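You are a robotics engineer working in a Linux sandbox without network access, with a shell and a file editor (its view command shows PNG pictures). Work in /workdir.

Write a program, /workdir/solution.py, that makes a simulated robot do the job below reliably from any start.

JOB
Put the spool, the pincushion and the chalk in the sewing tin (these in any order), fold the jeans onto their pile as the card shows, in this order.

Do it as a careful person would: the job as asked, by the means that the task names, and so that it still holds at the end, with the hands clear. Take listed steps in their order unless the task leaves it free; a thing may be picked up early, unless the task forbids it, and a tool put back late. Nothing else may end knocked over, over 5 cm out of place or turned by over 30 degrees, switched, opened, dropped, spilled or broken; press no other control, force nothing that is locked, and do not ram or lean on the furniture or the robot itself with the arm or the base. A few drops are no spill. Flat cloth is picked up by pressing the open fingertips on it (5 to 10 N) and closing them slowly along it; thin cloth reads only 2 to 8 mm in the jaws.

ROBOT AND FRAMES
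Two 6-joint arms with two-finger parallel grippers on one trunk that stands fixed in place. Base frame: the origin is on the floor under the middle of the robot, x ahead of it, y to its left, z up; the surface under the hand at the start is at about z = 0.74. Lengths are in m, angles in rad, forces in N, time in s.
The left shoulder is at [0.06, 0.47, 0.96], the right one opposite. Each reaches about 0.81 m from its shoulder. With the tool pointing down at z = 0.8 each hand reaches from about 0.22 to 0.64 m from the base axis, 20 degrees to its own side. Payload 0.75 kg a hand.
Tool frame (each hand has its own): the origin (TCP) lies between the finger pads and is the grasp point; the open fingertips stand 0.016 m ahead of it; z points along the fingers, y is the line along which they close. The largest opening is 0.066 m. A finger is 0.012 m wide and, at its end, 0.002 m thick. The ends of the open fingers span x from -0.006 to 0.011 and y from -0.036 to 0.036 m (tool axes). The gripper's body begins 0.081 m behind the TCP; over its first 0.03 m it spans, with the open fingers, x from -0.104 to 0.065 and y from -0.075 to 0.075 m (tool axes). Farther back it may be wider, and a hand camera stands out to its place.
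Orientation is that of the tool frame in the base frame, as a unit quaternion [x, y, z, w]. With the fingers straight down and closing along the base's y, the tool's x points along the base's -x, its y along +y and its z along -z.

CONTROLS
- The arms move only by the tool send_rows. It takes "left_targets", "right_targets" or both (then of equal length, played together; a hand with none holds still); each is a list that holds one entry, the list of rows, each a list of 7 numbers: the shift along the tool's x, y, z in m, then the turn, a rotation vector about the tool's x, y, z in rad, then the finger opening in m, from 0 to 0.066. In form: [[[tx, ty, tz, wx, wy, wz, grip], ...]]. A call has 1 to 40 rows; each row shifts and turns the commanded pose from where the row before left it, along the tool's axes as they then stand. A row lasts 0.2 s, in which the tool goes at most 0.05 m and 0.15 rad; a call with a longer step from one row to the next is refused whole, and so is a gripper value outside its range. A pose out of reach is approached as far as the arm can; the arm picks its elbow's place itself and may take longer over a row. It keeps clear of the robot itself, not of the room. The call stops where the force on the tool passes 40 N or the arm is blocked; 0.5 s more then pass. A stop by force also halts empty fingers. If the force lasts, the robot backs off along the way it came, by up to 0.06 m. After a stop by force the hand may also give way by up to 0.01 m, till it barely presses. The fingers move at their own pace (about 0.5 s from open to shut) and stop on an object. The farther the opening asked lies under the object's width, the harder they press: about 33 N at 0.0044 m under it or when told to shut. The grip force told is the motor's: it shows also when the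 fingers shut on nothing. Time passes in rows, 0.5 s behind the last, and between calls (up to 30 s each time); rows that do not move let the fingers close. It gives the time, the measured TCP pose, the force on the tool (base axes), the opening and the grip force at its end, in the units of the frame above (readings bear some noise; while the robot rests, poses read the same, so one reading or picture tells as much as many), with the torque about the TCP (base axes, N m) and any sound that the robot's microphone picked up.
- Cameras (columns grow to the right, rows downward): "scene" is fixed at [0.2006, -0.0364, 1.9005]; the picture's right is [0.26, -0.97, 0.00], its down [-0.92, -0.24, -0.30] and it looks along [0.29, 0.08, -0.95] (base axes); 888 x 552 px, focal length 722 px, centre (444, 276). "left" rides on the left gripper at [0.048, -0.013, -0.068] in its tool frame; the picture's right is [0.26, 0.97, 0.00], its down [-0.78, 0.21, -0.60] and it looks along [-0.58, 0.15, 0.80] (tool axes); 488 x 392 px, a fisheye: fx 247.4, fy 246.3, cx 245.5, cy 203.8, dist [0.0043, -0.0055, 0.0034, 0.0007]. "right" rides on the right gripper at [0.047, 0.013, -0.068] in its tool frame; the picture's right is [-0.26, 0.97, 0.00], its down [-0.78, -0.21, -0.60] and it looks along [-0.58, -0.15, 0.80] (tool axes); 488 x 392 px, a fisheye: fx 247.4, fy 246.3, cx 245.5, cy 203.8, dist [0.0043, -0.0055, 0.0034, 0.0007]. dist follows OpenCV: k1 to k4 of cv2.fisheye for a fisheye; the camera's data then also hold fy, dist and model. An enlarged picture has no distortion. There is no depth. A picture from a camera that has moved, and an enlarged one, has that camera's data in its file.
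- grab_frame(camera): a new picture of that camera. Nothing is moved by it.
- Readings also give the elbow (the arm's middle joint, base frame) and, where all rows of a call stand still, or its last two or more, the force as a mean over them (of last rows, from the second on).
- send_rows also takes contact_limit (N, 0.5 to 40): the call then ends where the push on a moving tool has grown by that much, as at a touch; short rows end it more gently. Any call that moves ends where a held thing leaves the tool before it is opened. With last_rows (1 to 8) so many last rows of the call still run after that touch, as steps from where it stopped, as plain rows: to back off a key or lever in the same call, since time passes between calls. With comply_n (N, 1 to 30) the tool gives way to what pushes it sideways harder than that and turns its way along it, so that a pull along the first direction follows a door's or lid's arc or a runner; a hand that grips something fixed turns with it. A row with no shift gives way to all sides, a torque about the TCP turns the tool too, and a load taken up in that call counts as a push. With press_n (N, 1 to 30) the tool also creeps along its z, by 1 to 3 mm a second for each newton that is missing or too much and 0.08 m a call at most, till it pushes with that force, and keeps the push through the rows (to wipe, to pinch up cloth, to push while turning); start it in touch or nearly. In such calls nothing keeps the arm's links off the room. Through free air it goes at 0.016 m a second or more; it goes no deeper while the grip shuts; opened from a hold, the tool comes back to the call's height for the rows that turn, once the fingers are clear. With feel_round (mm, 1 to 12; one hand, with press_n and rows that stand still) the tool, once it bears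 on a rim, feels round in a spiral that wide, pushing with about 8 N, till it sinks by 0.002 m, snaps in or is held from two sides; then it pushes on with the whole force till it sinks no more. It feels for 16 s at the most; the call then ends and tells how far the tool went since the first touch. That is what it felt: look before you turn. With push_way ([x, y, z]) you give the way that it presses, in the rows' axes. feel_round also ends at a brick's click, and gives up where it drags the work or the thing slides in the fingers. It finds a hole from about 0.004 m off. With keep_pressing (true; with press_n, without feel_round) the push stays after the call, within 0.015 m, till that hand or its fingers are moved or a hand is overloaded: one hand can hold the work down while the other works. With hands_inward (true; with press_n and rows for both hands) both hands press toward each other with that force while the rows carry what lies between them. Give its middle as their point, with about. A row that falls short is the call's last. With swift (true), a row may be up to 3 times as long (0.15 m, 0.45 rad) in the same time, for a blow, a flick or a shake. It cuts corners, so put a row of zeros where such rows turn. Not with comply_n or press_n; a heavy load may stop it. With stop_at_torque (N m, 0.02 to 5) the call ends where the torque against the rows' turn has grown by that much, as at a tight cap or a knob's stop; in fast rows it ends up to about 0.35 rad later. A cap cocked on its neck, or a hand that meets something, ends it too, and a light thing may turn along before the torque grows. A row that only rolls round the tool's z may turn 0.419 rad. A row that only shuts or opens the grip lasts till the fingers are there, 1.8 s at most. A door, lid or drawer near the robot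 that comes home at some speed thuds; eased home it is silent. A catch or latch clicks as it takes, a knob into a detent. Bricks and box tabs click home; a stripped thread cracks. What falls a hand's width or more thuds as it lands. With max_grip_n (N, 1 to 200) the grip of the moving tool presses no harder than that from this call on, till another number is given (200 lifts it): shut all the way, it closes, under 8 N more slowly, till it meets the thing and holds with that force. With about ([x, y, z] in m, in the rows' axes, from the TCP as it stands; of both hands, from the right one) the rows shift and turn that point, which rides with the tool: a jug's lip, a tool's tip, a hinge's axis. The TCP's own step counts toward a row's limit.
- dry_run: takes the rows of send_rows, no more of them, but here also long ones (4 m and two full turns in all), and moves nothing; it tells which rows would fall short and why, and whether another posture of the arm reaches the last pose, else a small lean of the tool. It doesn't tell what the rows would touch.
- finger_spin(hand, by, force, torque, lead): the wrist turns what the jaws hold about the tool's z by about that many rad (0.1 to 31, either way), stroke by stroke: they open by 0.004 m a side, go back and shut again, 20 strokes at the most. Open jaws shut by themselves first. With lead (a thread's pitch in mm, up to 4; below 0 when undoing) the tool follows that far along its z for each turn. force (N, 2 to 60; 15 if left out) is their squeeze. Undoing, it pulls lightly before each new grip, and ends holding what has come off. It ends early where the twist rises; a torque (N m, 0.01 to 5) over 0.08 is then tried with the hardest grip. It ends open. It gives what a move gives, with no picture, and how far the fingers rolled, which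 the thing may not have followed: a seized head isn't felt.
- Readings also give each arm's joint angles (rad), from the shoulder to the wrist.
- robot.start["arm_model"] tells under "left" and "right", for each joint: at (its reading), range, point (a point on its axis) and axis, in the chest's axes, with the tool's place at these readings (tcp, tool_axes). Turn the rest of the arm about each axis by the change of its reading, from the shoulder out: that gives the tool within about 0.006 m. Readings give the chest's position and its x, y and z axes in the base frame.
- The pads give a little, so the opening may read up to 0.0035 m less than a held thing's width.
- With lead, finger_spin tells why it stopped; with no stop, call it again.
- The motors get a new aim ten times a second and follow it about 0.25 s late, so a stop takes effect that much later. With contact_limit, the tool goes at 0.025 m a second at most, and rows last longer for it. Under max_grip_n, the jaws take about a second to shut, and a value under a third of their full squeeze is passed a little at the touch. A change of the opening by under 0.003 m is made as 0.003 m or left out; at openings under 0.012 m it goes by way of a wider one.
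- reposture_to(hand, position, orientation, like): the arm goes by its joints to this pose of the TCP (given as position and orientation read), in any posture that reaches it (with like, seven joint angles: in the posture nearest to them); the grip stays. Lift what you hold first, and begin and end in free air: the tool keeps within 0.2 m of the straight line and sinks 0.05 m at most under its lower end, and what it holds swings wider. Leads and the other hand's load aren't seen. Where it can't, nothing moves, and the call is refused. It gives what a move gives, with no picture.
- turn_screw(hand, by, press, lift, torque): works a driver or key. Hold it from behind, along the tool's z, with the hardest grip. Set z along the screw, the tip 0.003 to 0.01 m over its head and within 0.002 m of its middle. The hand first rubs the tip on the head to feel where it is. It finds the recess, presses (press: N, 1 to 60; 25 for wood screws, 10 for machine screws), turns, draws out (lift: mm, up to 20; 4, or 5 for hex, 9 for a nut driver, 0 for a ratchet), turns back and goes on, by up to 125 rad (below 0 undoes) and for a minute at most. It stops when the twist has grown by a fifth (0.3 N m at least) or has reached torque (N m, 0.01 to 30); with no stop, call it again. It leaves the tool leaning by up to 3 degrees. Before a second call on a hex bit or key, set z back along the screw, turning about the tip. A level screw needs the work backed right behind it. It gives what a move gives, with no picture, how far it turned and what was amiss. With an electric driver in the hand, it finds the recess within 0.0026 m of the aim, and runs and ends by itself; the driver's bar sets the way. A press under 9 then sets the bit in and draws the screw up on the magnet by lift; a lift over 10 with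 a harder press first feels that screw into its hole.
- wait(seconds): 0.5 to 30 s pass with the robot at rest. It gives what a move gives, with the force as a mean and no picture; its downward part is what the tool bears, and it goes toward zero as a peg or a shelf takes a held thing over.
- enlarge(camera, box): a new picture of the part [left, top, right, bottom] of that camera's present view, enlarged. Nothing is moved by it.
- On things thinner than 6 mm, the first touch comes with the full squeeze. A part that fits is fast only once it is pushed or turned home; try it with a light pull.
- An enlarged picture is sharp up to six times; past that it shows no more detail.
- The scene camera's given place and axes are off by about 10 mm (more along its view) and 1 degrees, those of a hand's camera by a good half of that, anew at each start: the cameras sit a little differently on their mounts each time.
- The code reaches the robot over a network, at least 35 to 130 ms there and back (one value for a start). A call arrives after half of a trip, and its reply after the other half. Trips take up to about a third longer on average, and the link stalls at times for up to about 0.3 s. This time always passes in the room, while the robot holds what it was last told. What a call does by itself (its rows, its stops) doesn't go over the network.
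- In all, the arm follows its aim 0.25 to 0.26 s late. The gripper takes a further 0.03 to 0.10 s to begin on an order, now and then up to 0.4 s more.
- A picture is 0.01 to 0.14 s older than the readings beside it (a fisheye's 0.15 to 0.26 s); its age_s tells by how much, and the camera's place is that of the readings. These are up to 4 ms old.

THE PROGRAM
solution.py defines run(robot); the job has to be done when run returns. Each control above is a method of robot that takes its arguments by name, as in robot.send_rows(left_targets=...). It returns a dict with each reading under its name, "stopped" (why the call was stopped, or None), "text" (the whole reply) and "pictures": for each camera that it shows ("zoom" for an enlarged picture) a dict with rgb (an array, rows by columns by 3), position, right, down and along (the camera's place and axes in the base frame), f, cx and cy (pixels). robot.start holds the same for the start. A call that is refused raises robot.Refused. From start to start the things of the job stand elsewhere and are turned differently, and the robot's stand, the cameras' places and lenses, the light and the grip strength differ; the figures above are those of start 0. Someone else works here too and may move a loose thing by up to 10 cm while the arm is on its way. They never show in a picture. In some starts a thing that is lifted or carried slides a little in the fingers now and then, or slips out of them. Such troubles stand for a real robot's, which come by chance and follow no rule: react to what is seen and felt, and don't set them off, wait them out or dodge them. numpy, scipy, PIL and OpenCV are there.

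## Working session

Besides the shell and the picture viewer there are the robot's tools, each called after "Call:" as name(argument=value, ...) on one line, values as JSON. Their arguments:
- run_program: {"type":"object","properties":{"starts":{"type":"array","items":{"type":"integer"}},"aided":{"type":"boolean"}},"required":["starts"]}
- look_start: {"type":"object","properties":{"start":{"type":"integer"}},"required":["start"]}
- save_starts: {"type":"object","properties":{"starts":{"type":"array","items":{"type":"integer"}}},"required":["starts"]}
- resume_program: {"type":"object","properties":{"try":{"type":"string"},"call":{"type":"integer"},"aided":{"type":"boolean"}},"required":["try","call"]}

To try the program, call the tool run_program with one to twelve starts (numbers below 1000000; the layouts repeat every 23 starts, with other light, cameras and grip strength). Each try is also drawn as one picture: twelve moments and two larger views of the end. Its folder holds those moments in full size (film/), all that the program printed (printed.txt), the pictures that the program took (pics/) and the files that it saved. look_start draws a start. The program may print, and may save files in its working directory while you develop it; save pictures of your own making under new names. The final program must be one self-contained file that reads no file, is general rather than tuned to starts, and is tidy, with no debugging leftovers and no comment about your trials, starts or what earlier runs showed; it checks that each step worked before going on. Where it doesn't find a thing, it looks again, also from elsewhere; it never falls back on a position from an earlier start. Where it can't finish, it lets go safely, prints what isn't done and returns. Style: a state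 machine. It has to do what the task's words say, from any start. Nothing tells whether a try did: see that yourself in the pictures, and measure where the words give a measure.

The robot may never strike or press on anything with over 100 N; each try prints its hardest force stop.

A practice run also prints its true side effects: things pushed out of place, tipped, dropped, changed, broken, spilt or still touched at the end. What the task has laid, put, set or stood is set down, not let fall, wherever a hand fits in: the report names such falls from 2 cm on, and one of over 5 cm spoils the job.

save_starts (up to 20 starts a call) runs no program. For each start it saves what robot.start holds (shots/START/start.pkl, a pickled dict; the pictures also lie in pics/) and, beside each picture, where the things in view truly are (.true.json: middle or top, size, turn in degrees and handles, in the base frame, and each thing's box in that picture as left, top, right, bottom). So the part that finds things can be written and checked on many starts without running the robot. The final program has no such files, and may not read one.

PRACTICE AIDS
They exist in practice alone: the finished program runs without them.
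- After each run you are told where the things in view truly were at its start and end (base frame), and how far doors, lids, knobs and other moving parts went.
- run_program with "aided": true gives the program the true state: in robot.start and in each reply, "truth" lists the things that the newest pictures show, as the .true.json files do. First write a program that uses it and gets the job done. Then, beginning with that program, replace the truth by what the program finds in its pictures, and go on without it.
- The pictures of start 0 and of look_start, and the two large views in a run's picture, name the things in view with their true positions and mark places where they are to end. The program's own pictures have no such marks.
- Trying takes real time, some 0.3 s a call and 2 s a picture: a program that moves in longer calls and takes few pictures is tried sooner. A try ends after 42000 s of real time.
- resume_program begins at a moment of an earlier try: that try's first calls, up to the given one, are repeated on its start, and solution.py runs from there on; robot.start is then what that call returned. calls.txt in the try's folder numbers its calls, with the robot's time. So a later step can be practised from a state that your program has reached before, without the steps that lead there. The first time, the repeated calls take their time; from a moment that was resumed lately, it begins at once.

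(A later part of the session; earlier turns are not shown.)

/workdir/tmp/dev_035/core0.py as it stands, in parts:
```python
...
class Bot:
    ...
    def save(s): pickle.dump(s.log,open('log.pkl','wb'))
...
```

Call:
run_program(starts=[300,301,302,303,304,305,306,307,308,309,310,311])

```text
start 300: the program ran to its end; ended at 281 s after 203 calls; force stops 0; side effects: none; picture: runs/035_start300/film.png
truly, at the start (base frame, m): spool middle [0.608, 0.542, 0.76], turned -22.0 degrees; sewing tin top [0.38, 0.42, 0.744], turned -90.0 degrees; pincushion middle [0.679, -0.387, 0.757], turned -131.0 degrees; chalk middle [0.628, 0.327, 0.75], turned -100.0 degrees; blue jeans middle [0.4, 0.003, 0.744], its own corners (two of the hem, then the upper outer ends) [[0.234, -0.328, 0.749], [0.609, -0.303, 0.749], [0.506, 0.335, 0.748], [0.255, 0.318, 0.751]], the middle of its top edge [0.379, 0.327, 0.742], 100% lying open; folded jeans middle [0.418, -0.477, 0.779], turned -108.0 degrees; folded jeans middle [0.416, -0.472, 0.753], turned -111.0 degrees; sewing tin middle [0.38, 0.42, 0.757], turned -90.0 degrees
truly, at the end (base frame, m): spool middle [0.447, 0.419, 0.764], turned -27.0 degrees; sewing tin top [0.382, 0.421, 0.744], turned -90.0 degrees; pincushion middle [0.334, 0.419, 0.761], turned -70.0 degrees; chalk middle [0.395, 0.419, 0.754], turned -180.0 degrees; blue jeans middle [0.413, -0.478, 0.806], its own corners (two of the hem, then the upper outer ends) [[0.336, -0.491, 0.813], [0.313, -0.498, 0.81], [0.519, -0.536, 0.817], [0.501, -0.537, 0.828]], the middle of its top edge [0.55, -0.43, 0.814], 24% lying open; folded jeans middle [0.418, -0.477, 0.779], turned -108.0 degrees; sewing tin middle [0.382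, 0.421, 0.757], turned -90.0 degrees; folded jeans middle [0.416, -0.472, 0.753], turned -111.0 degrees
Done: the things are in the tin, the jeans within 4 mm of the pile.

start 301: the program ran to its end; ended at 269 s after 194 calls; force stops 1, the hardest at 51 N; side effects: none; picture: runs/035_start301/film.png
truly, at the start (base frame, m): spool middle [0.599, 0.504, 0.76], turned -101.0 degrees; sewing tin top [0.38, 0.42, 0.744], turned -90.0 degrees; pincushion middle [0.686, -0.435, 0.757], turned -50.0 degrees; chalk middle [0.707, 0.311, 0.75], turned -4.0 degrees; blue jeans middle [0.42, -0.003, 0.744], its own corners (two of the hem, then the upper outer ends) [[0.232, -0.323, 0.749], [0.608, -0.323, 0.749], [0.547, 0.321, 0.748], [0.296, 0.321, 0.751]], the middle of its top edge [0.42, 0.322, 0.742], 100% lying open; folded jeans middle [0.383, -0.462, 0.779], turned -88.0 degrees; sewing tin middle [0.38, 0.42, 0.757], turned -90.0 degrees; folded jeans middle [0.377, -0.453, 0.753], turned -91.0 degrees
truly, at the end (base frame, m): spool middle [0.44, 0.425, 0.764], turned -104.0 degrees; sewing tin top [0.382, 0.424, 0.744], turned -89.0 degrees; pincushion middle [0.332, 0.424, 0.761], turned 24.0 degrees; chalk middle [0.393, 0.425, 0.754], turned 0.0 degrees; blue jeans middle [0.387, -0.462, 0.807], its own corners (two of the hem, then the upper outer ends) [[0.337, -0.495, 0.821], [0.302, -0.514, 0.811], [0.506, -0.479, 0.818], [0.488, -0.488, 0.829]], the middle of its top edge [0.499, -0.373, 0.816], 23% lying open; folded jeans middle [0.383, -0.462, 0.779], turned -88.0 degrees; folded jeans middle [0.377, -0.453, 0.753], turned -91.0 degrees; sewing tin middle [0.382, 0.424, 0.757], turned -89.0 degrees
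Done: the things are in the tin, the jeans within 6 mm of the pile.

start 302: the program ran to its end; ended at 266 s after 192 calls; force stops 0; side effects: none; picture: runs/035_start302/film.png
truly, at the start (base frame, m): spool middle [0.697, 0.389, 0.76], turned -179.0 degrees; sewing tin top [0.43, 0.42, 0.744], turned -90.0 degrees; pincushion middle [0.632, -0.401, 0.757], turned -120.0 degrees; chalk middle [0.608, 0.535, 0.75], turned 17.0 degrees; blue jeans middle [0.47, -0.003, 0.744], its own corners (two of the hem, then the upper outer ends) [[0.282, -0.323, 0.749], [0.658, -0.323, 0.749], [0.597, 0.321, 0.748], [0.346, 0.321, 0.751]], the middle of its top edge [0.47, 0.322, 0.742], 100% lying open; sewing tin middle [0.43, 0.42, 0.757], turned -90.0 degrees
truly, at the end (base frame, m): spool middle [0.442, 0.421, 0.764], turned -172.0 degrees; pincushion middle [0.39, 0.422, 0.761], turned -59.0 degrees; chalk middle [0.486, 0.419, 0.754], turned -1.0 degrees; blue jeans middle [0.411, -0.446, 0.806], its own corners (two of the hem, then the upper outer ends) [[0.351, -0.504, 0.813], [0.323, -0.516, 0.806], [0.529, -0.464, 0.82], [0.52, -0.452, 0.832]], the middle of its top edge [0.52, -0.345, 0.802], 24% lying open; folded jeans middle [0.412, -0.443, 0.779], turned -82.0 degrees; folded jeans middle [0.401, -0.437, 0.753], turned -84.0 degrees; sewing tin middle [0.43, 0.422, 0.757], turned -90.0 degrees
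Done: the things are in the tin, the jeans within 2 mm of the pile.

start 303: the program ran to its end; ended at 259 s after 191 calls; force stops 0; side effects: none; picture: runs/035_start303/film.png
truly, at the start (base frame, m): spool middle [0.655, 0.477, 0.76], turned 40.0 degrees; sewing tin top [0.43, 0.37, 0.744], turned -90.0 degrees; pincushion middle [0.642, -0.464, 0.757], turned 20.0 degrees; chalk middle [0.622, 0.295, 0.75], turned -97.0 degrees; blue jeans middle [0.469, -0.036, 0.744], its own corners (two of the hem, then the upper outer ends) [[0.271, -0.349, 0.749], [0.646, -0.362, 0.749], [0.603, 0.284, 0.747], [0.356, 0.292, 0.751]], the middle of its top edge [0.48, 0.289, 0.742], 100% lying open; folded jeans middle [0.436, -0.511, 0.779], turned -101.0 degrees; sewing tin middle [0.43, 0.37, 0.757], turned -90.0 degrees; folded jeans middle [0.433, -0.508, 0.753], turned -104.0 degrees
truly, at the end (base frame, m): spool middle [0.458, 0.369, 0.764], turned 40.0 degrees; sewing tin top [0.432, 0.37, 0.744], turned -90.0 degrees; pincushion middle [0.392, 0.368, 0.761], turned 84.0 degrees; chalk middle [0.498, 0.367, 0.754], turned -89.0 degrees; blue jeans middle [0.44, -0.51, 0.806], its own corners (two of the hem, then the upper outer ends) [[0.37, -0.571, 0.817], [0.347, -0.571, 0.794], [0.545, -0.553, 0.821], [0.533, -0.553, 0.833]], the middle of its top edge [0.567, -0.445, 0.815], 24% lying open; folded jeans middle [0.436, -0.511, 0.779], turned -101.0 degrees; folded jeans middle [0.433, -0.508, 0.753], turned -104.0 degrees; sewing tin middle [0.432, 0.37, 0.757], turned -90.0 degrees
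Done: the things are in the tin, the jeans within 5 mm of the pile.

start 304: the program ran to its end; ended at 262 s after 194 calls; force stops 0; side effects: none; picture: runs/035_start304/film.png
truly, at the start (base frame, m): spool middle [0.558, 0.435, 0.76], turned -76.0 degrees; sewing tin top [0.43, 0.47, 0.744], turned -90.0 degrees; pincushion middle [0.716, -0.302, 0.757], turned 96.0 degrees; chalk middle [0.651, 0.449, 0.75], turned 43.0 degrees; blue jeans middle [0.443, 0.038, 0.744], its own corners (two of the hem, then the upper outer ends) [[0.253, -0.28, 0.749], [0.628, -0.283, 0.749], [0.573, 0.361, 0.748], [0.321, 0.363, 0.751]], the middle of its top edge [0.445, 0.363, 0.742], 100% lying open; folded jeans middle [0.398, -0.424, 0.779], turned -80.0 degrees; sewing tin middle [0.43, 0.47, 0.757], turned -90.0 degrees; folded jeans middle [0.388, -0.42, 0.753], turned -82.0 degrees; folding card middle [0.763, 0.153, 0.873], turned -92.0 degrees
truly, at the end (base frame, m): spool middle [0.493, 0.472, 0.764], turned -73.0 degrees; sewing tin top [0.431, 0.472, 0.744], turned -89.0 degrees; pincushion middle [0.387, 0.47, 0.761], turned 173.0 degrees; chalk middle [0.448, 0.473, 0.754], turned -2.0 degrees; blue jeans middle [0.399, -0.429, 0.806], its own corners (two of the hem, then the upper outer ends) [[0.363, -0.477, 0.819], [0.324, -0.497, 0.813], [0.519, -0.433, 0.822], [0.503, -0.436, 0.831]], the middle of its top edge [0.496, -0.322, 0.81], 24% lying open; folded jeans middle [0.398, -0.424, 0.779], turned -80.0 degrees; folded jeans middle [0.388, -0.42, 0.753], turned -82.0 degrees; sewing tin middle [0.431, 0.472, 0.757], turned -89.0 degrees
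Done: the things are in the tin, the jeans within 2 mm of the pile.

start 305: the program ran to its end; ended at 271 s after 200 calls; force stops 0; side effects: none; picture: runs/035_start305/film.png
truly, at the start (base frame, m): spool middle [0.647, 0.383, 0.76], turned 155.0 degrees; sewing tin top [0.43, 0.37, 0.744], turned -90.0 degrees; pincushion middle [0.671, -0.43, 0.757], turned 5.0 degrees; chalk middle [0.567, 0.447, 0.75], turned 80.0 degrees; blue jeans middle [0.464, -0.041, 0.744], its own corners (two of the hem, then the upper outer ends) [[0.262, -0.352, 0.749], [0.637, -0.369, 0.749], [0.606, 0.277, 0.748], [0.355, 0.288, 0.751]], the middle of its top edge [0.479, 0.284, 0.742], 100% lying open; folded jeans middle [0.387, -0.513, 0.779], turned -96.0 degrees; sewing tin middle [0.43, 0.37, 0.757], turned -90.0 degrees; folded jeans middle [0.384, -0.508, 0.753], turned -99.0 degrees
truly, at the end (base frame, m): spool middle [0.439, 0.371, 0.764], turned 179.0 degrees; sewing tin top [0.431, 0.37, 0.744], turned -90.0 degrees; pincushion middle [0.387, 0.37, 0.761], turned 80.0 degrees; chalk middle [0.482, 0.37, 0.754], turned 0.0 degrees; blue jeans middle [0.387, -0.522, 0.806], its own corners (two of the hem, then the upper outer ends) [[0.314, -0.578, 0.816], [0.296, -0.568, 0.805], [0.493, -0.559, 0.82], [0.476, -0.558, 0.83]], the middle of its top edge [0.506, -0.447, 0.811], 23% lying open; folded jeans middle [0.387, -0.513, 0.779], turned -96.0 degrees; folded jeans middle [0.384, -0.508, 0.753], turned -99.0 degrees; sewing tin middle [0.431, 0.37, 0.757], turned -90.0 degrees
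Done: the things are in the tin, the jeans within 2 mm of the pile.

start 306: the program ran to its end; ended at 256 s after 192 calls; force stops 1, the hardest at 44 N; side effects: none; picture: runs/035_start306/film.png
truly, at the start (base frame, m): spool middle [0.6, 0.321, 0.76], turned -35.0 degrees; sewing tin top [0.38, 0.47, 0.744], turned -90.0 degrees; pincushion middle [0.559, -0.503, 0.757], turned -132.0 degrees; chalk middle [0.632, 0.472, 0.75], turned 89.0 degrees; blue jeans middle [0.392, 0.057, 0.744], its own corners (two of the hem, then the upper outer ends) [[0.185, -0.25, 0.749], [0.56, -0.273, 0.749], [0.539, 0.373, 0.748], [0.288, 0.388, 0.751]], the middle of its top edge [0.412, 0.381, 0.742], 100% lying open; sewing tin middle [0.38, 0.47, 0.757], turned -90.0 degrees
truly, at the end (base frame, m): spool middle [0.448, 0.47, 0.764], turned -22.0 degrees; sewing tin top [0.383, 0.469, 0.744], turned -89.0 degrees; pincushion middle [0.348, 0.469, 0.761], turned -25.0 degrees; chalk middle [0.416, 0.47, 0.754], turned 92.0 degrees; blue jeans middle [0.376, -0.385, 0.806], its own corners (two of the hem, then the upper outer ends) [[0.32, -0.461, 0.816], [0.298, -0.441, 0.808], [0.49, -0.406, 0.819], [0.473, -0.412, 0.828]], the middle of its top edge [0.486, -0.296, 0.814], 23% lying open; folded jeans middle [0.374, -0.386, 0.779], turned -87.0 degrees; sewing tin middle [0.383, 0.469, 0.757], turned -89.0 degrees; folded jeans middle [0.366, -0.377, 0.753], turned -90.0 degrees
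Done: the things are in the tin, the jeans within 2 mm of the pile.

start 307: the program ran to its end; ended at 270 s after 185 calls; force stops 0; side effects: none; picture: runs/035_start307/film.png
truly, at the start (base frame, m): spool middle [0.601, 0.606, 0.76], turned 103.0 degrees; sewing tin top [0.38, 0.52, 0.744], turned -90.0 degrees; pincushion middle [0.585, -0.31, 0.757], turned -64.0 degrees; chalk middle [0.613, 0.358, 0.75], turned -7.0 degrees; blue jeans middle [0.42, 0.097, 0.744], its own corners (two of the hem, then the upper outer ends) [[0.232, -0.223, 0.749], [0.608, -0.223, 0.749], [0.548, 0.421, 0.748], [0.296, 0.421, 0.751]], the middle of its top edge [0.42, 0.422, 0.742], 100% lying open; folded jeans middle [0.388, -0.385, 0.779], turned -83.0 degrees; folded jeans middle [0.377, -0.378, 0.753], turned -85.0 degrees; sewing tin middle [0.38, 0.52, 0.757], turned -90.0 degrees
truly, at the end (base frame, m): spool middle [0.446, 0.52, 0.764], turned 90.0 degrees; sewing tin top [0.381, 0.52, 0.744], turned -90.0 degrees; pincushion middle [0.334, 0.52, 0.761], turned 24.0 degrees; chalk middle [0.403, 0.52, 0.754], turned 1.0 degrees; blue jeans middle [0.395, -0.386, 0.806], its own corners (two of the hem, then the upper outer ends) [[0.341, -0.437, 0.815], [0.321, -0.454, 0.809], [0.507, -0.395, 0.824], [0.491, -0.396, 0.834]], the middle of its top edge [0.488, -0.282, 0.81], 24% lying open; folded jeans middle [0.388, -0.385, 0.779], turned -83.0 degrees; folded jeans middle [0.377, -0.378, 0.753], turned -85.0 degrees; sewing tin middle [0.381, 0.52, 0.757], turned -90.0 degrees
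Done: the things are in the tin, the jeans within 6 mm of the pile.

start 308: the program ran to its end; ended at 293 s after 203 calls; force stops 0; side effects: none; picture: runs/035_start308/film.png
truly, at the start (base frame, m): spool middle [0.719, 0.279, 0.76], turned 6.0 degrees; sewing tin top [0.454, 0.423, 0.744], turned 174.0 degrees; pincushion middle [0.664, -0.418, 0.757], turned 123.0 degrees; chalk middle [0.587, 0.427, 0.75], turned 76.0 degrees; blue jeans middle [0.402, -0.038, 0.744], its own corners (two of the hem, then the upper outer ends) [[0.201, -0.349, 0.749], [0.576, -0.365, 0.749], [0.543, 0.281, 0.748], [0.292, 0.291, 0.751]], the middle of its top edge [0.416, 0.287, 0.742], 100% lying open; sewing tin middle [0.454, 0.423, 0.757], turned 174.0 degrees
truly, at the end (base frame, m): spool middle [0.455, 0.415, 0.764], turned -74.0 degrees; sewing tin top [0.455, 0.422, 0.744], turned 174.0 degrees; pincushion middle [0.456, 0.471, 0.761], turned 99.0 degrees; chalk middle [0.449, 0.371, 0.754], turned -96.0 degrees; blue jeans middle [0.387, -0.545, 0.806], its own corners (two of the hem, then the upper outer ends) [[0.342, -0.618, 0.812], [0.32, -0.61, 0.806], [0.502, -0.519, 0.818], [0.492, -0.54, 0.824]], the middle of its top edge [0.461, -0.427, 0.819], 24% lying open; folded jeans middle [0.387, -0.543, 0.779], turned -70.0 degrees; folded jeans middle [0.377, -0.541, 0.753], turned -73.0 degrees; sewing tin middle [0.455, 0.422, 0.757], turned 174.0 degrees
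Done: the things are in the tin, the jeans within 0 mm of the pile.

start 309: the program ran to its end; ended at 263 s after 187 calls; force stops 0; side effects: none; picture: runs/035_start309/film.png
truly, at the start (base frame, m): spool middle [0.425, 0.601, 0.76], turned -69.0 degrees; sewing tin top [0.38, 0.47, 0.744], turned -90.0 degrees; pincushion middle [0.619, -0.334, 0.757], turned 68.0 degrees; chalk middle [0.562, 0.452, 0.75], turned -102.0 degrees; blue jeans middle [0.42, 0.047, 0.744], its own corners (two of the hem, then the upper outer ends) [[0.232, -0.273, 0.749], [0.608, -0.273, 0.749], [0.547, 0.371, 0.748], [0.296, 0.371, 0.751]], the middle of its top edge [0.42, 0.372, 0.742], 100% lying open; sewing tin middle [0.38, 0.47, 0.757], turned -90.0 degrees
truly, at the end (base frame, m): spool middle [0.442, 0.469, 0.764], turned -89.0 degrees; sewing tin top [0.38, 0.47, 0.744], turned -90.0 degrees; pincushion middle [0.331, 0.471, 0.761], turned 158.0 degrees; chalk middle [0.396, 0.47, 0.754], turned -180.0 degrees; blue jeans middle [0.391, -0.459, 0.806], its own corners (two of the hem, then the upper outer ends) [[0.334, -0.509, 0.813], [0.312, -0.52, 0.809], [0.502, -0.476, 0.821], [0.487, -0.482, 0.83]], the middle of its top edge [0.496, -0.366, 0.813], 24% lying open; folded jeans middle [0.39, -0.453, 0.779], turned -90.0 degrees; folded jeans middle [0.387, -0.444, 0.753], turned -93.0 degrees; sewing tin middle [0.38, 0.47, 0.757], turned -90.0 degrees
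Done: the things are in the tin, the jeans within 4 mm of the pile.

start 310: the program ran to its end; ended at 292 s after 202 calls; force stops 0; side effects: none; picture: runs/035_start310/film.png
truly, at the start (base frame, m): spool middle [0.573, 0.455, 0.76], turned 19.0 degrees; sewing tin top [0.43, 0.47, 0.744], turned -90.0 degrees; pincushion middle [0.682, -0.431, 0.757], turned -155.0 degrees; chalk middle [0.637, 0.544, 0.75], turned 66.0 degrees; blue jeans middle [0.485, 0.055, 0.744], its own corners (two of the hem, then the upper outer ends) [[0.274, -0.249, 0.749], [0.648, -0.278, 0.749], [0.636, 0.369, 0.748], [0.386, 0.387, 0.751]], the middle of its top edge [0.509, 0.379, 0.742], 100% lying open; sewing tin middle [0.43, 0.47, 0.757], turned -90.0 degrees
truly, at the end (base frame, m): spool middle [0.491, 0.469, 0.764], turned 21.0 degrees; sewing tin top [0.43, 0.47, 0.744], turned -90.0 degrees; pincushion middle [0.385, 0.47, 0.761], turned -62.0 degrees; chalk middle [0.449, 0.469, 0.754], turned 0.0 degrees; blue jeans middle [0.409, -0.44, 0.806], its own corners (two of the hem, then the upper outer ends) [[0.342, -0.485, 0.816], [0.323, -0.476, 0.815], [0.514, -0.481, 0.822], [0.504, -0.469, 0.831]], the middle of its top edge [0.53, -0.363, 0.804], 24% lying open; folded jeans middle [0.407, -0.429, 0.779], turned -100.0 degrees; folded jeans middle [0.404, -0.426, 0.753], turned -103.0 degrees; sewing tin middle [0.43, 0.47, 0.757], turned -90.0 degrees
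Done: the things are in the tin, the jeans within 3 mm of the pile.

start 311: the program ran to its end; ended at 254 s after 187 calls; force stops 0; side effects: none; picture: runs/035_start311/film.png
truly, at the start (base frame, m): spool middle [0.588, 0.584, 0.76], turned 158.0 degrees; sewing tin top [0.43, 0.47, 0.744], turned -90.0 degrees; pincushion middle [0.689, -0.399, 0.757], turned 163.0 degrees; chalk middle [0.684, 0.404, 0.75], turned 78.0 degrees; blue jeans middle [0.435, 0.044, 0.744], its own corners (two of the hem, then the upper outer ends) [[0.248, -0.276, 0.749], [0.624, -0.275, 0.749], [0.561, 0.369, 0.748], [0.31, 0.367, 0.751]], the middle of its top edge [0.434, 0.369, 0.742], 100% lying open; sewing tin middle [0.43, 0.47, 0.757], turned -90.0 degrees
truly, at the end (base frame, m): spool middle [0.494, 0.469, 0.764], turned 149.0 degrees; pincushion middle [0.399, 0.471, 0.761], turned -101.0 degrees; chalk middle [0.459, 0.471, 0.754], turned 93.0 degrees; blue jeans middle [0.423, -0.422, 0.806], its own corners (two of the hem, then the upper outer ends) [[0.362, -0.471, 0.815], [0.336, -0.481, 0.808], [0.525, -0.461, 0.823], [0.513, -0.454, 0.832]], the middle of its top edge [0.542, -0.348, 0.81], 24% lying open; folded jeans middle [0.42, -0.415, 0.779], turned -99.0 degrees; sewing tin middle [0.432, 0.47, 0.757], turned -90.0 degrees; folded jeans middle [0.417, -0.412, 0.753], turned -102.0 degrees
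Done: the things are in the tin, the jeans within 2 mm of the pile.
```

```bash
cd /workdir; cmp solution.py tmp/final_v3.py && echo same; ls runs/035_start300 runs/035_start300/film; cat tmp/crop.py | head -30
```

```text
same
runs/035_start300:
calls.txt
film
film.png
pics
printed.txt
solution.py

runs/035_start300/film:
00_0s.png
01_16s.png
02_36s.png
03_57s.png
04_73s.png
05_94s.png
06_117s.png
07_140s.png
08_169s.png
09_200s.png
10_238s.png
11_281s.png
import sys
from PIL import Image, ImageDraw
# crop.py cols scale file:l,t,r,b ...
cols=int(sys.argv[1]); W=int(sys.argv[2]); ims=[]
for a in sys.argv[3:]:
    f,b=a.split(':'); b=[int(x) for x in b.split(',')]
    im=Image.open(f).convert('RGB').crop(b); im=im.resize((W,int(W*im.height/im.width)),Image.BICUBIC); ImageDraw.Draw(im).text((3,3),f[-30:],fill=(255,255,0)); ims.append(im)
H=max(i.height for i in ims); out=Image.new('RGB',(W*cols,H*((len(ims)+cols-1)//cols)))
for k,i in enumerate(ims): out.paste(i,(k%cols*W,k//cols*H))
out.save('/workdir/tmp/t.png')
```

```bash
cd /workdir && python3 - <<'E'
from PIL import Image
print(Image.open('runs/035_start300/film.png').size, Image.open('runs/035_start300/film/11_281s.png').size)
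E
ls runs/035_start300/pics | tail -8
```

```text
(1280, 1000) (640, 400)
228_right.json
228_right.png
230_right.json
230_right.png
232_right.json
232_right.png
234_right.json
234_right.png
```

View /workdir/runs/035_start303/film.png

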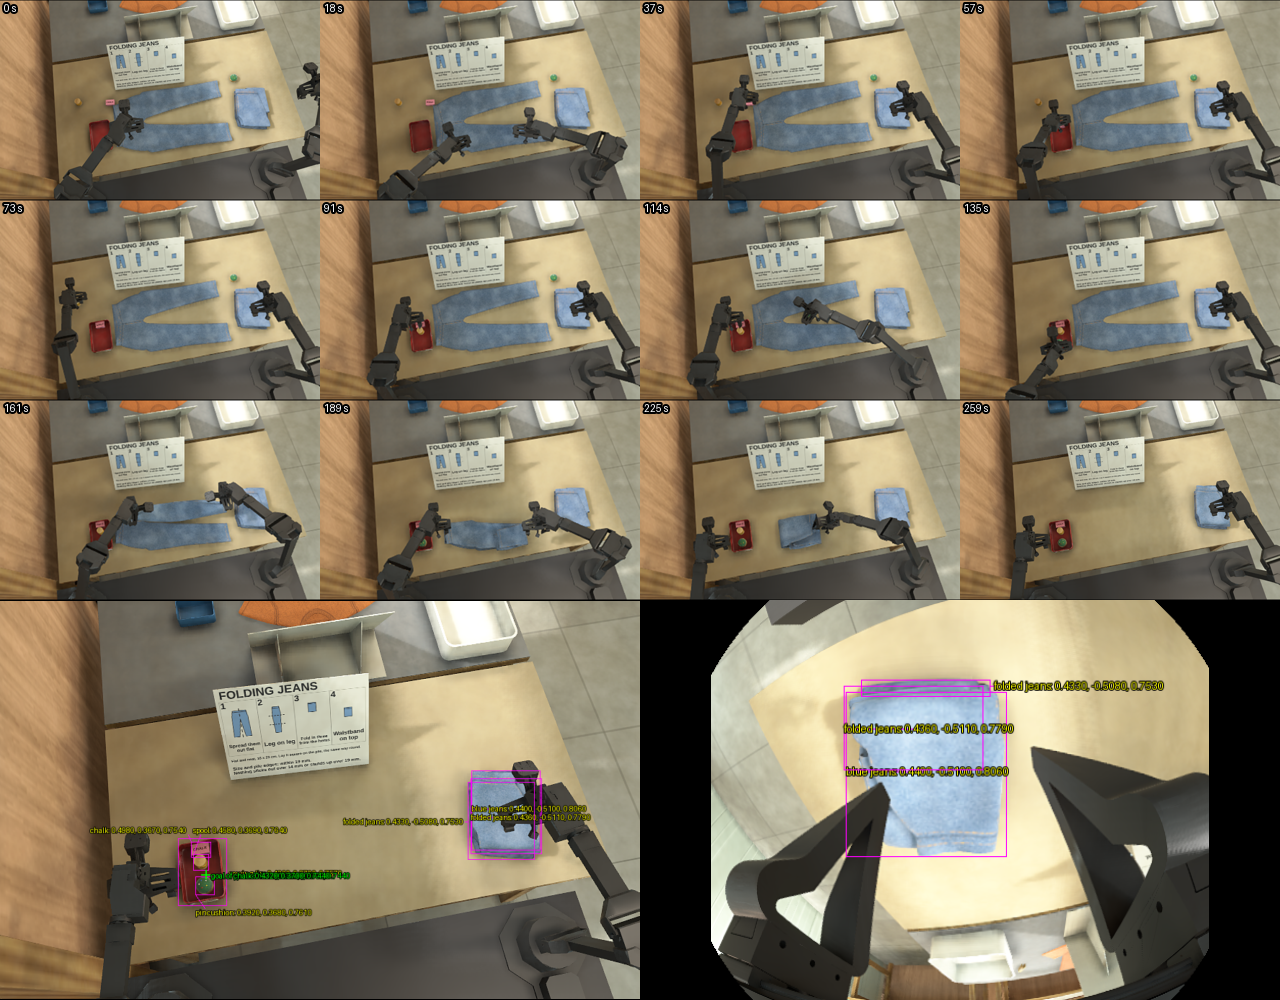

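```bash
cd /workdir && cat > tmp/ends.py <<'E'
import sys,glob
from PIL import Image, ImageDraw
fs=sorted(glob.glob(f'/workdir/runs/{sys.argv[1]}_start*/')); W=330
out=Image.new('RGB',(W*4,265*3))
for k,d in enumerate(fs):
    p=sorted(glob.glob(d+'pics/*_right.png'))[-2]
    im=Image.open(p).convert('RGB').resize((W,265),Image.LANCZOS); ImageDraw.Draw(im).text((3,3),d[-9:-1],fill=(255,0,0)); out.paste(im,(k%4*W,k//4*265))
out.save('/workdir/tmp/t.png')
E
python3 tmp/ends.py 035
```

```text
(no output)
```

View /workdir/tmp/t.png

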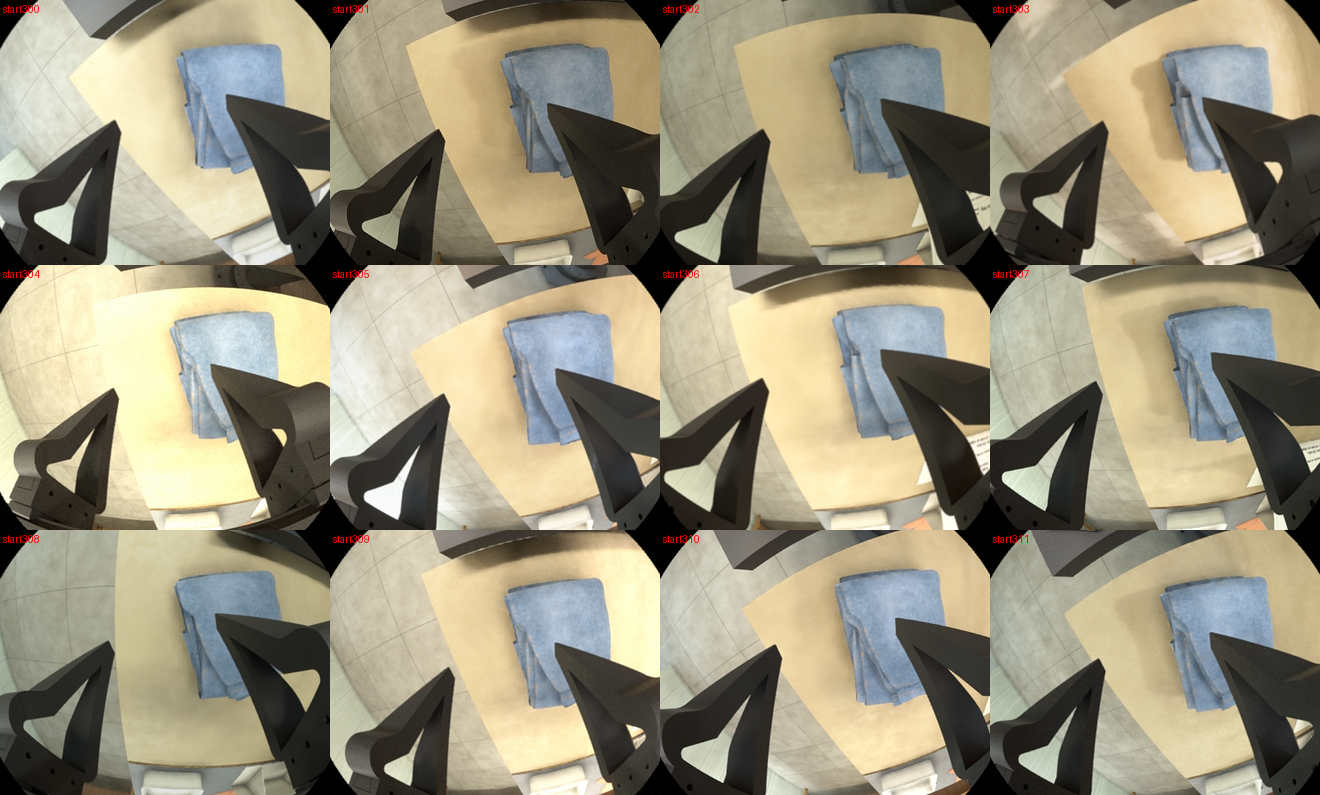

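```bash
cd /workdir; cmp solution.py tmp/final_v3.py && echo same
```

```text
same
```

Call:
run_program(starts=[312,313,314,315,316,317,318,319,320,321,322,323])

```text
start 312: the program ran to its end; ended at 261 s after 192 calls; force stops 0; side effects: none; picture: runs/036_start312/film.png
truly, at the start (base frame, m): spool middle [0.712, 0.314, 0.76], turned 145.0 degrees; sewing tin top [0.43, 0.42, 0.744], turned -90.0 degrees; pincushion middle [0.582, -0.417, 0.757], turned -112.0 degrees; chalk middle [0.626, 0.365, 0.75], turned -20.0 degrees; blue jeans middle [0.428, -0.002, 0.744], its own corners (two of the hem, then the upper outer ends) [[0.249, -0.327, 0.749], [0.624, -0.316, 0.749], [0.546, 0.326, 0.748], [0.295, 0.318, 0.751]], the middle of its top edge [0.419, 0.323, 0.742], 100% lying open; sewing tin middle [0.43, 0.42, 0.757], turned -90.0 degrees
truly, at the end (base frame, m): spool middle [0.441, 0.416, 0.764], turned 159.0 degrees; sewing tin top [0.431, 0.42, 0.744], turned -90.0 degrees; pincushion middle [0.39, 0.417, 0.761], turned -55.0 degrees; chalk middle [0.485, 0.418, 0.754], turned 0.0 degrees; blue jeans middle [0.397, -0.51, 0.806], its own corners (two of the hem, then the upper outer ends) [[0.354, -0.573, 0.817], [0.328, -0.582, 0.809], [0.513, -0.506, 0.822], [0.495, -0.503, 0.831]], the middle of its top edge [0.48, -0.393, 0.807], 24% lying open; folded jeans middle [0.395, -0.502, 0.779], turned -79.0 degrees; folded jeans middle [0.384, -0.498, 0.753], turned -82.0 degrees; sewing tin middle [0.431, 0.42, 0.757], turned -90.0 degrees
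Done: the things are in the tin, the jeans within 2 mm of the pile.

start 313: the program ran to its end; ended at 255 s after 193 calls; force stops 0; side effects: none; picture: runs/036_start313/film.png
truly, at the start (base frame, m): spool middle [0.684, 0.442, 0.76], turned -90.0 degrees; sewing tin top [0.43, 0.47, 0.744], turned -90.0 degrees; pincushion middle [0.622, -0.312, 0.757], turned 168.0 degrees; chalk middle [0.609, 0.403, 0.75], turned -16.0 degrees; blue jeans middle [0.47, 0.047, 0.744], its own corners (two of the hem, then the upper outer ends) [[0.282, -0.272, 0.749], [0.658, -0.272, 0.749], [0.597, 0.372, 0.748], [0.346, 0.371, 0.751]], the middle of its top edge [0.47, 0.372, 0.742], 100% lying open; sewing tin middle [0.43, 0.47, 0.757], turned -90.0 degrees
truly, at the end (base frame, m): spool middle [0.444, 0.467, 0.764], turned -87.0 degrees; sewing tin top [0.43, 0.47, 0.744], turned -90.0 degrees; pincushion middle [0.388, 0.471, 0.761], turned -171.0 degrees; chalk middle [0.486, 0.468, 0.754], turned 0.0 degrees; blue jeans middle [0.385, -0.407, 0.806], its own corners (two of the hem, then the upper outer ends) [[0.349, -0.434, 0.819], [0.301, -0.455, 0.809], [0.489, -0.436, 0.824], [0.476, -0.433, 0.833]], the middle of its top edge [0.492, -0.321, 0.808], 23% lying open; folded jeans middle [0.387, -0.402, 0.779], turned -96.0 degrees; folded jeans middle [0.384, -0.397, 0.753], turned -99.0 degrees; sewing tin middle [0.43, 0.47, 0.757], turned -90.0 degrees
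Done: the things are in the tin, the jeans within 2 mm of the pile.

start 314: the program ran to its end; ended at 245 s after 187 calls; force stops 0; side effects: none; picture: runs/036_start314/film.png
truly, at the start (base frame, m): spool middle [0.579, 0.482, 0.76], turned 132.0 degrees; sewing tin top [0.43, 0.47, 0.744], turned -90.0 degrees; pincushion middle [0.602, -0.41, 0.757], turned -29.0 degrees; chalk middle [0.673, 0.344, 0.75], turned 84.0 degrees; blue jeans middle [0.47, 0.047, 0.744], its own corners (two of the hem, then the upper outer ends) [[0.282, -0.273, 0.749], [0.658, -0.273, 0.749], [0.597, 0.371, 0.748], [0.346, 0.371, 0.751]], the middle of its top edge [0.47, 0.372, 0.742], 100% lying open; sewing tin middle [0.43, 0.47, 0.757], turned -90.0 degrees; folded jeans middle [0.412, -0.412, 0.779], turned -100.0 degrees; folded jeans middle [0.409, -0.409, 0.753], turned -102.0 degrees
truly, at the end (base frame, m): spool middle [0.459, 0.469, 0.764], turned 131.0 degrees; sewing tin top [0.432, 0.47, 0.744], turned -90.0 degrees; pincushion middle [0.395, 0.47, 0.761], turned 52.0 degrees; chalk middle [0.497, 0.47, 0.754], turned 86.0 degrees; blue jeans middle [0.403, -0.414, 0.806], its own corners (two of the hem, then the upper outer ends) [[0.351, -0.445, 0.821], [0.298, -0.465, 0.81], [0.518, -0.454, 0.808], [0.508, -0.452, 0.831]], the middle of its top edge [0.537, -0.343, 0.807], 24% lying open; folded jeans middle [0.412, -0.412, 0.779], turned -100.0 degrees; folded jeans middle [0.409, -0.409, 0.753], turned -102.0 degrees; sewing tin middle [0.432, 0.47, 0.757], turned -90.0 degrees
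Done: the things are in the tin, the jeans within 3 mm of the pile.

start 315: the program ran to its end; ended at 339 s after 246 calls; force stops 0; side effects: none; picture: runs/036_start315/film.png
truly, at the start (base frame, m): spool middle [0.599, 0.433, 0.76], turned -69.0 degrees; sewing tin top [0.43, 0.47, 0.744], turned -90.0 degrees; pincushion middle [0.594, -0.345, 0.757], turned 110.0 degrees; chalk middle [0.65, 0.502, 0.75], turned -148.0 degrees; blue jeans middle [0.498, 0.049, 0.744], its own corners (two of the hem, then the upper outer ends) [[0.301, -0.265, 0.749], [0.676, -0.276, 0.749], [0.634, 0.37, 0.748], [0.383, 0.376, 0.751]], the middle of its top edge [0.507, 0.374, 0.742], 100% lying open; sewing tin middle [0.43, 0.47, 0.757], turned -90.0 degrees; folded jeans middle [0.405, -0.405, 0.779], turned -78.0 degrees; folded jeans middle [0.394, -0.403, 0.753], turned -81.0 degrees
truly, at the end (base frame, m): spool middle [0.489, 0.469, 0.764], turned -64.0 degrees; sewing tin top [0.431, 0.47, 0.744], turned -90.0 degrees; pincushion middle [0.383, 0.472, 0.761], turned -151.0 degrees; chalk middle [0.445, 0.471, 0.754], turned -179.0 degrees; blue jeans middle [0.407, -0.412, 0.806], its own corners (two of the hem, then the upper outer ends) [[0.368, -0.471, 0.818], [0.348, -0.491, 0.808], [0.519, -0.414, 0.822], [0.504, -0.408, 0.83]], the middle of its top edge [0.491, -0.298, 0.807], 24% lying open; folded jeans middle [0.405, -0.405, 0.779], turned -78.0 degrees; folded jeans middle [0.394, -0.403, 0.753], turned -81.0 degrees; sewing tin middle [0.431, 0.47, 0.757], turned -90.0 degrees
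Done: the things are in the tin, the jeans within 2 mm of the pile.

start 316: the program ran to its end; ended at 292 s after 217 calls; force stops 0; side effects: none; picture: runs/036_start316/film.png
truly, at the start (base frame, m): spool middle [0.57, 0.444, 0.76], turned 84.0 degrees; sewing tin top [0.38, 0.42, 0.744], turned -90.0 degrees; pincushion middle [0.658, -0.428, 0.757], turned -5.0 degrees; chalk middle [0.571, 0.372, 0.75], turned -139.0 degrees; blue jeans middle [0.444, 0.011, 0.744], its own corners (two of the hem, then the upper outer ends) [[0.264, -0.313, 0.749], [0.639, -0.304, 0.749], [0.564, 0.338, 0.748], [0.313, 0.332, 0.751]], the middle of its top edge [0.437, 0.336, 0.742], 100% lying open; sewing tin middle [0.38, 0.42, 0.757], turned -90.0 degrees
truly, at the end (base frame, m): spool middle [0.44, 0.418, 0.764], turned 77.0 degrees; sewing tin top [0.38, 0.42, 0.744], turned -90.0 degrees; pincushion middle [0.332, 0.42, 0.761], turned 45.0 degrees; chalk middle [0.395, 0.418, 0.754], turned 180.0 degrees; blue jeans middle [0.413, -0.488, 0.806], its own corners (two of the hem, then the upper outer ends) [[0.352, -0.556, 0.815], [0.332, -0.564, 0.806], [0.53, -0.512, 0.821], [0.517, -0.51, 0.833]], the middle of its top edge [0.529, -0.399, 0.81], 24% lying open; folded jeans middle [0.405, -0.49, 0.779], turned -86.0 degrees; sewing tin middle [0.38, 0.42, 0.757], turned -90.0 degrees; folded jeans middle [0.396, -0.48, 0.753], turned -89.0 degrees
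Done: the things are in the tin, the jeans within 8 mm of the pile.

start 317: the program ran to its end; ended at 257 s after 188 calls; force stops 0; side effects: none; picture: runs/036_start317/film.png
truly, at the start (base frame, m): spool middle [0.613, 0.401, 0.76], turned 99.0 degrees; sewing tin top [0.43, 0.37, 0.744], turned -90.0 degrees; pincushion middle [0.723, -0.34, 0.757], turned -164.0 degrees; chalk middle [0.603, 0.325, 0.75], turned 178.0 degrees; blue jeans middle [0.434, -0.06, 0.744], its own corners (two of the hem, then the upper outer ends) [[0.249, -0.381, 0.749], [0.624, -0.378, 0.749], [0.559, 0.265, 0.748], [0.307, 0.263, 0.751]], the middle of its top edge [0.431, 0.265, 0.742], 100% lying open; sewing tin middle [0.43, 0.37, 0.757], turned -90.0 degrees
truly, at the end (base frame, m): spool middle [0.491, 0.369, 0.764], turned 105.0 degrees; sewing tin top [0.431, 0.37, 0.744], turned -90.0 degrees; pincushion middle [0.383, 0.371, 0.761], turned -111.0 degrees; chalk middle [0.446, 0.37, 0.754], turned 179.0 degrees; blue jeans middle [0.4, -0.536, 0.806], its own corners (two of the hem, then the upper outer ends) [[0.325, -0.556, 0.815], [0.299, -0.562, 0.812], [0.505, -0.592, 0.821], [0.493, -0.586, 0.833]], the middle of its top edge [0.534, -0.481, 0.808], 24% lying open; folded jeans middle [0.401, -0.532, 0.779], turned -106.0 degrees; folded jeans middle [0.398, -0.528, 0.753], turned -108.0 degrees; sewing tin middle [0.431, 0.37, 0.757], turned -90.0 degrees
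Done: the things are in the tin, the jeans within 4 mm of the pile.

start 318: the program ran to its end; ended at 280 s after 205 calls; force stops 0; side effects: none; picture: runs/036_start318/film.png
truly, at the start (base frame, m): spool middle [0.59, 0.405, 0.76], turned -88.0 degrees; sewing tin top [0.43, 0.47, 0.744], turned -90.0 degrees; pincushion middle [0.625, -0.382, 0.757], turned -45.0 degrees; chalk middle [0.549, 0.575, 0.75], turned 96.0 degrees; blue jeans middle [0.442, 0.051, 0.744], its own corners (two of the hem, then the upper outer ends) [[0.268, -0.276, 0.749], [0.643, -0.26, 0.749], [0.556, 0.38, 0.748], [0.305, 0.369, 0.751]], the middle of its top edge [0.429, 0.376, 0.742], 100% lying open; sewing tin middle [0.43, 0.47, 0.757], turned -90.0 degrees; folded jeans middle [0.407, -0.451, 0.779], turned -96.0 degrees; folded jeans middle [0.404, -0.446, 0.753], turned -99.0 degrees
truly, at the end (base frame, m): spool middle [0.437, 0.471, 0.764], turned -81.0 degrees; sewing tin top [0.431, 0.47, 0.744], turned -90.0 degrees; pincushion middle [0.388, 0.472, 0.761], turned 34.0 degrees; chalk middle [0.485, 0.469, 0.754], turned 0.0 degrees; blue jeans middle [0.408, -0.461, 0.806], its own corners (two of the hem, then the upper outer ends) [[0.342, -0.503, 0.816], [0.323, -0.505, 0.813], [0.516, -0.494, 0.822], [0.502, -0.488, 0.832]], the middle of its top edge [0.523, -0.379, 0.808], 24% lying open; folded jeans middle [0.407, -0.451, 0.779], turned -96.0 degrees; folded jeans middle [0.404, -0.446, 0.753], turned -99.0 degrees; sewing tin middle [0.431, 0.47, 0.757], turned -90.0 degrees
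Done: the things are in the tin, the jeans within 2 mm of the pile.

start 319: the program ran to its end; ended at 265 s after 200 calls; force stops 0; side effects: none; picture: runs/036_start319/film.png
truly, at the start (base frame, m): spool middle [0.65, 0.4, 0.76], turned -61.0 degrees; sewing tin top [0.43, 0.37, 0.744], turned -90.0 degrees; pincushion middle [0.662, -0.43, 0.757], turned 62.0 degrees; chalk middle [0.573, 0.491, 0.75], turned -94.0 degrees; blue jeans middle [0.452, -0.028, 0.744], its own corners (two of the hem, then the upper outer ends) [[0.269, -0.35, 0.749], [0.644, -0.345, 0.749], [0.575, 0.298, 0.748], [0.324, 0.294, 0.751]], the middle of its top edge [0.448, 0.297, 0.742], 100% lying open; sewing tin middle [0.43, 0.37, 0.757], turned -90.0 degrees
truly, at the end (base frame, m): spool middle [0.438, 0.37, 0.764], turned -55.0 degrees; sewing tin top [0.43, 0.37, 0.744], turned -90.0 degrees; pincushion middle [0.384, 0.37, 0.761], turned 119.0 degrees; chalk middle [0.483, 0.369, 0.754], turned 180.0 degrees; blue jeans middle [0.426, -0.502, 0.806], its own corners (two of the hem, then the upper outer ends) [[0.371, -0.573, 0.814], [0.35, -0.581, 0.807], [0.544, -0.512, 0.82], [0.53, -0.509, 0.832]], the middle of its top edge [0.527, -0.396, 0.808], 24% lying open; folded jeans middle [0.423, -0.502, 0.779], turned -78.0 degrees; folded jeans middle [0.413, -0.499, 0.753], turned -81.0 degrees; sewing tin middle [0.43, 0.37, 0.757], turned -90.0 degrees
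Done: the things are in the tin, the jeans within 4 mm of the pile.

start 320: the program ran to its end; ended at 265 s after 188 calls; force stops 0; side effects: none; picture: runs/036_start320/film.png
truly, at the start (base frame, m): spool middle [0.577, 0.436, 0.76], turned 135.0 degrees; sewing tin top [0.43, 0.47, 0.744], turned -90.0 degrees; pincushion middle [0.653, -0.475, 0.757], turned -27.0 degrees; chalk middle [0.728, 0.518, 0.75], turned 100.0 degrees; blue jeans middle [0.446, 0.044, 0.744], its own corners (two of the hem, then the upper outer ends) [[0.243, -0.266, 0.749], [0.618, -0.284, 0.749], [0.589, 0.362, 0.748], [0.338, 0.374, 0.751]], the middle of its top edge [0.462, 0.369, 0.742], 100% lying open; sewing tin middle [0.43, 0.47, 0.757], turned -90.0 degrees; folded jeans middle [0.381, -0.401, 0.779], turned -95.0 degrees; folded jeans middle [0.378, -0.395, 0.753], turned -98.0 degrees
truly, at the end (base frame, m): spool middle [0.495, 0.469, 0.764], turned 137.0 degrees; pincushion middle [0.4, 0.471, 0.761], turned 53.0 degrees; chalk middle [0.463, 0.47, 0.754], turned 92.0 degrees; blue jeans middle [0.38, -0.407, 0.806], its own corners (two of the hem, then the upper outer ends) [[0.309, -0.459, 0.815], [0.282, -0.464, 0.808], [0.493, -0.444, 0.82], [0.477, -0.437, 0.831]], the middle of its top edge [0.503, -0.327, 0.808], 24% lying open; folded jeans middle [0.382, -0.401, 0.779], turned -95.0 degrees; folded jeans middle [0.378, -0.395, 0.753], turned -98.0 degrees; sewing tin middle [0.43, 0.47, 0.757], turned -90.0 degrees
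Done: the things are in the tin, the jeans within 2 mm of the pile.

start 321: the program ran to its end; ended at 300 s after 207 calls; force stops 0; side effects: none; picture: runs/036_start321/film.png
truly, at the start (base frame, m): spool middle [0.641, 0.384, 0.76], turned -30.0 degrees; sewing tin top [0.43, 0.37, 0.744], turned -90.0 degrees; pincushion middle [0.738, -0.46, 0.757], turned -136.0 degrees; chalk middle [0.646, 0.477, 0.75], turned -114.0 degrees; blue jeans middle [0.443, -0.046, 0.744], its own corners (two of the hem, then the upper outer ends) [[0.243, -0.358, 0.749], [0.618, -0.373, 0.749], [0.583, 0.273, 0.748], [0.332, 0.283, 0.751]], the middle of its top edge [0.456, 0.279, 0.742], 100% lying open; sewing tin middle [0.43, 0.37, 0.757], turned -90.0 degrees
truly, at the end (base frame, m): spool middle [0.439, 0.371, 0.764], turned -24.0 degrees; sewing tin top [0.43, 0.373, 0.744], turned -91.0 degrees; pincushion middle [0.384, 0.372, 0.761], turned -58.0 degrees; chalk middle [0.484, 0.369, 0.754], turned -180.0 degrees; blue jeans middle [0.439, -0.527, 0.806], its own corners (two of the hem, then the upper outer ends) [[0.395, -0.598, 0.816], [0.379, -0.616, 0.81], [0.558, -0.504, 0.821], [0.542, -0.508, 0.833]], the middle of its top edge [0.509, -0.399, 0.809], 24% lying open; folded jeans middle [0.437, -0.531, 0.779], turned -63.0 degrees; sewing tin middle [0.43, 0.373, 0.757], turned -91.0 degrees; folded jeans middle [0.427, -0.53, 0.753], turned -66.0 degrees
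Done: the things are in the tin, the jeans within 4 mm of the pile.

start 322: the program ran to its end; ended at 300 s after 213 calls; force stops 0; side effects: none; picture: runs/036_start322/film.png
truly, at the start (base frame, m): spool middle [0.655, 0.392, 0.76], turned 26.0 degrees; sewing tin top [0.43, 0.42, 0.744], turned -90.0 degrees; pincushion middle [0.732, -0.372, 0.757], turned -79.0 degrees; chalk middle [0.565, 0.421, 0.75], turned -58.0 degrees; blue jeans middle [0.47, -0.003, 0.744], its own corners (two of the hem, then the upper outer ends) [[0.282, -0.323, 0.749], [0.658, -0.323, 0.749], [0.597, 0.321, 0.748], [0.346, 0.321, 0.751]], the middle of its top edge [0.47, 0.322, 0.742], 100% lying open; folded jeans middle [0.407, -0.48, 0.779], turned -98.0 degrees; sewing tin middle [0.43, 0.42, 0.757], turned -90.0 degrees; folded jeans middle [0.404, -0.476, 0.753], turned -100.0 degrees
truly, at the end (base frame, m): spool middle [0.454, 0.421, 0.764], turned 29.0 degrees; sewing tin top [0.431, 0.421, 0.744], turned -90.0 degrees; pincushion middle [0.391, 0.421, 0.761], turned -13.0 degrees; chalk middle [0.493, 0.418, 0.754], turned -90.0 degrees; blue jeans middle [0.409, -0.488, 0.806], its own corners (two of the hem, then the upper outer ends) [[0.348, -0.543, 0.816], [0.327, -0.546, 0.806], [0.511, -0.521, 0.824], [0.502, -0.514, 0.832]], the middle of its top edge [0.525, -0.406, 0.807], 24% lying open; folded jeans middle [0.407, -0.48, 0.779], turned -98.0 degrees; folded jeans middle [0.404, -0.476, 0.753], turned -100.0 degrees; sewing tin middle [0.431, 0.421, 0.757], turned -90.0 degrees
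Done: the things are in the tin, the jeans within 2 mm of the pile.

start 323: the program ran to its end; ended at 276 s after 201 calls; force stops 0; side effects: none; picture: runs/036_start323/film.png
truly, at the start (base frame, m): spool middle [0.608, 0.542, 0.76], turned -22.0 degrees; sewing tin top [0.38, 0.42, 0.744], turned -90.0 degrees; pincushion middle [0.679, -0.387, 0.757], turned -131.0 degrees; chalk middle [0.628, 0.327, 0.75], turned -100.0 degrees; blue jeans middle [0.4, 0.003, 0.744], its own corners (two of the hem, then the upper outer ends) [[0.234, -0.328, 0.749], [0.609, -0.303, 0.749], [0.506, 0.335, 0.748], [0.255, 0.318, 0.751]], the middle of its top edge [0.379, 0.327, 0.742], 100% lying open; folded jeans middle [0.418, -0.477, 0.779], turned -108.0 degrees; folded jeans middle [0.416, -0.472, 0.753], turned -111.0 degrees; sewing tin middle [0.38, 0.42, 0.757], turned -90.0 degrees
truly, at the end (base frame, m): spool middle [0.443, 0.418, 0.764], turned -28.0 degrees; sewing tin top [0.38, 0.42, 0.744], turned -90.0 degrees; pincushion middle [0.329, 0.42, 0.761], turned -69.0 degrees; chalk middle [0.391, 0.42, 0.754], turned 0.0 degrees; blue jeans middle [0.413, -0.487, 0.806], its own corners (two of the hem, then the upper outer ends) [[0.352, -0.506, 0.819], [0.317, -0.51, 0.81], [0.512, -0.543, 0.82], [0.499, -0.536, 0.832]], the middle of its top edge [0.546, -0.434, 0.811], 24% lying open; folded jeans middle [0.418, -0.477, 0.779], turned -108.0 degrees; sewing tin middle [0.38, 0.42, 0.757], turned -90.0 degrees; folded jeans middle [0.416, -0.472, 0.753], turned -111.0 degrees
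Done: the things are in the tin, the jeans within 5 mm of the pile.
```

```bash
cd /workdir; python3 tmp/ends.py 036; for d in runs/035_start* runs/036_start*; do echo -n "${d#runs/} scene:[$(ls $d/pics | grep 'scene.png' | tr '\n' ' ' | sed 's/_scene.png//g')] stops:[$(grep -vE '^[0-9]+ [0-9.]+ s (send_rows|grab_frame|enlarge)$' $d/calls.txt | cut -c1-110 | tr '\n' ';')]"; echo; done
```

```text
035_start300 scene:[000 040 ] stops:[]
035_start301 scene:[000 ] stops:[]
035_start302 scene:[000 ] stops:[]
035_start303 scene:[000 ] stops:[]
035_start304 scene:[000 ] stops:[]
035_start305 scene:[000 071 ] stops:[]
035_start306 scene:[000 ] stops:[]
035_start307 scene:[000 ] stops:[]
035_start308 scene:[000 ] stops:[]
035_start309 scene:[000 ] stops:[]
035_start310 scene:[000 ] stops:[]
035_start311 scene:[000 ] stops:[]
036_start312 scene:[000 ] stops:[]
036_start313 scene:[000 ] stops:[]
036_start314 scene:[000 ] stops:[]
036_start315 scene:[000 133 ] stops:[]
036_start316 scene:[000 080 ] stops:[]
036_start317 scene:[000 ] stops:[]
036_start318 scene:[000 ] stops:[]
036_start319 scene:[000 ] stops:[]
036_start320 scene:[000 ] stops:[]
036_start321 scene:[000 ] stops:[]
036_start322 scene:[000 105 ] stops:[]
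036_start323 scene:[000 075 ] stops:[]
```

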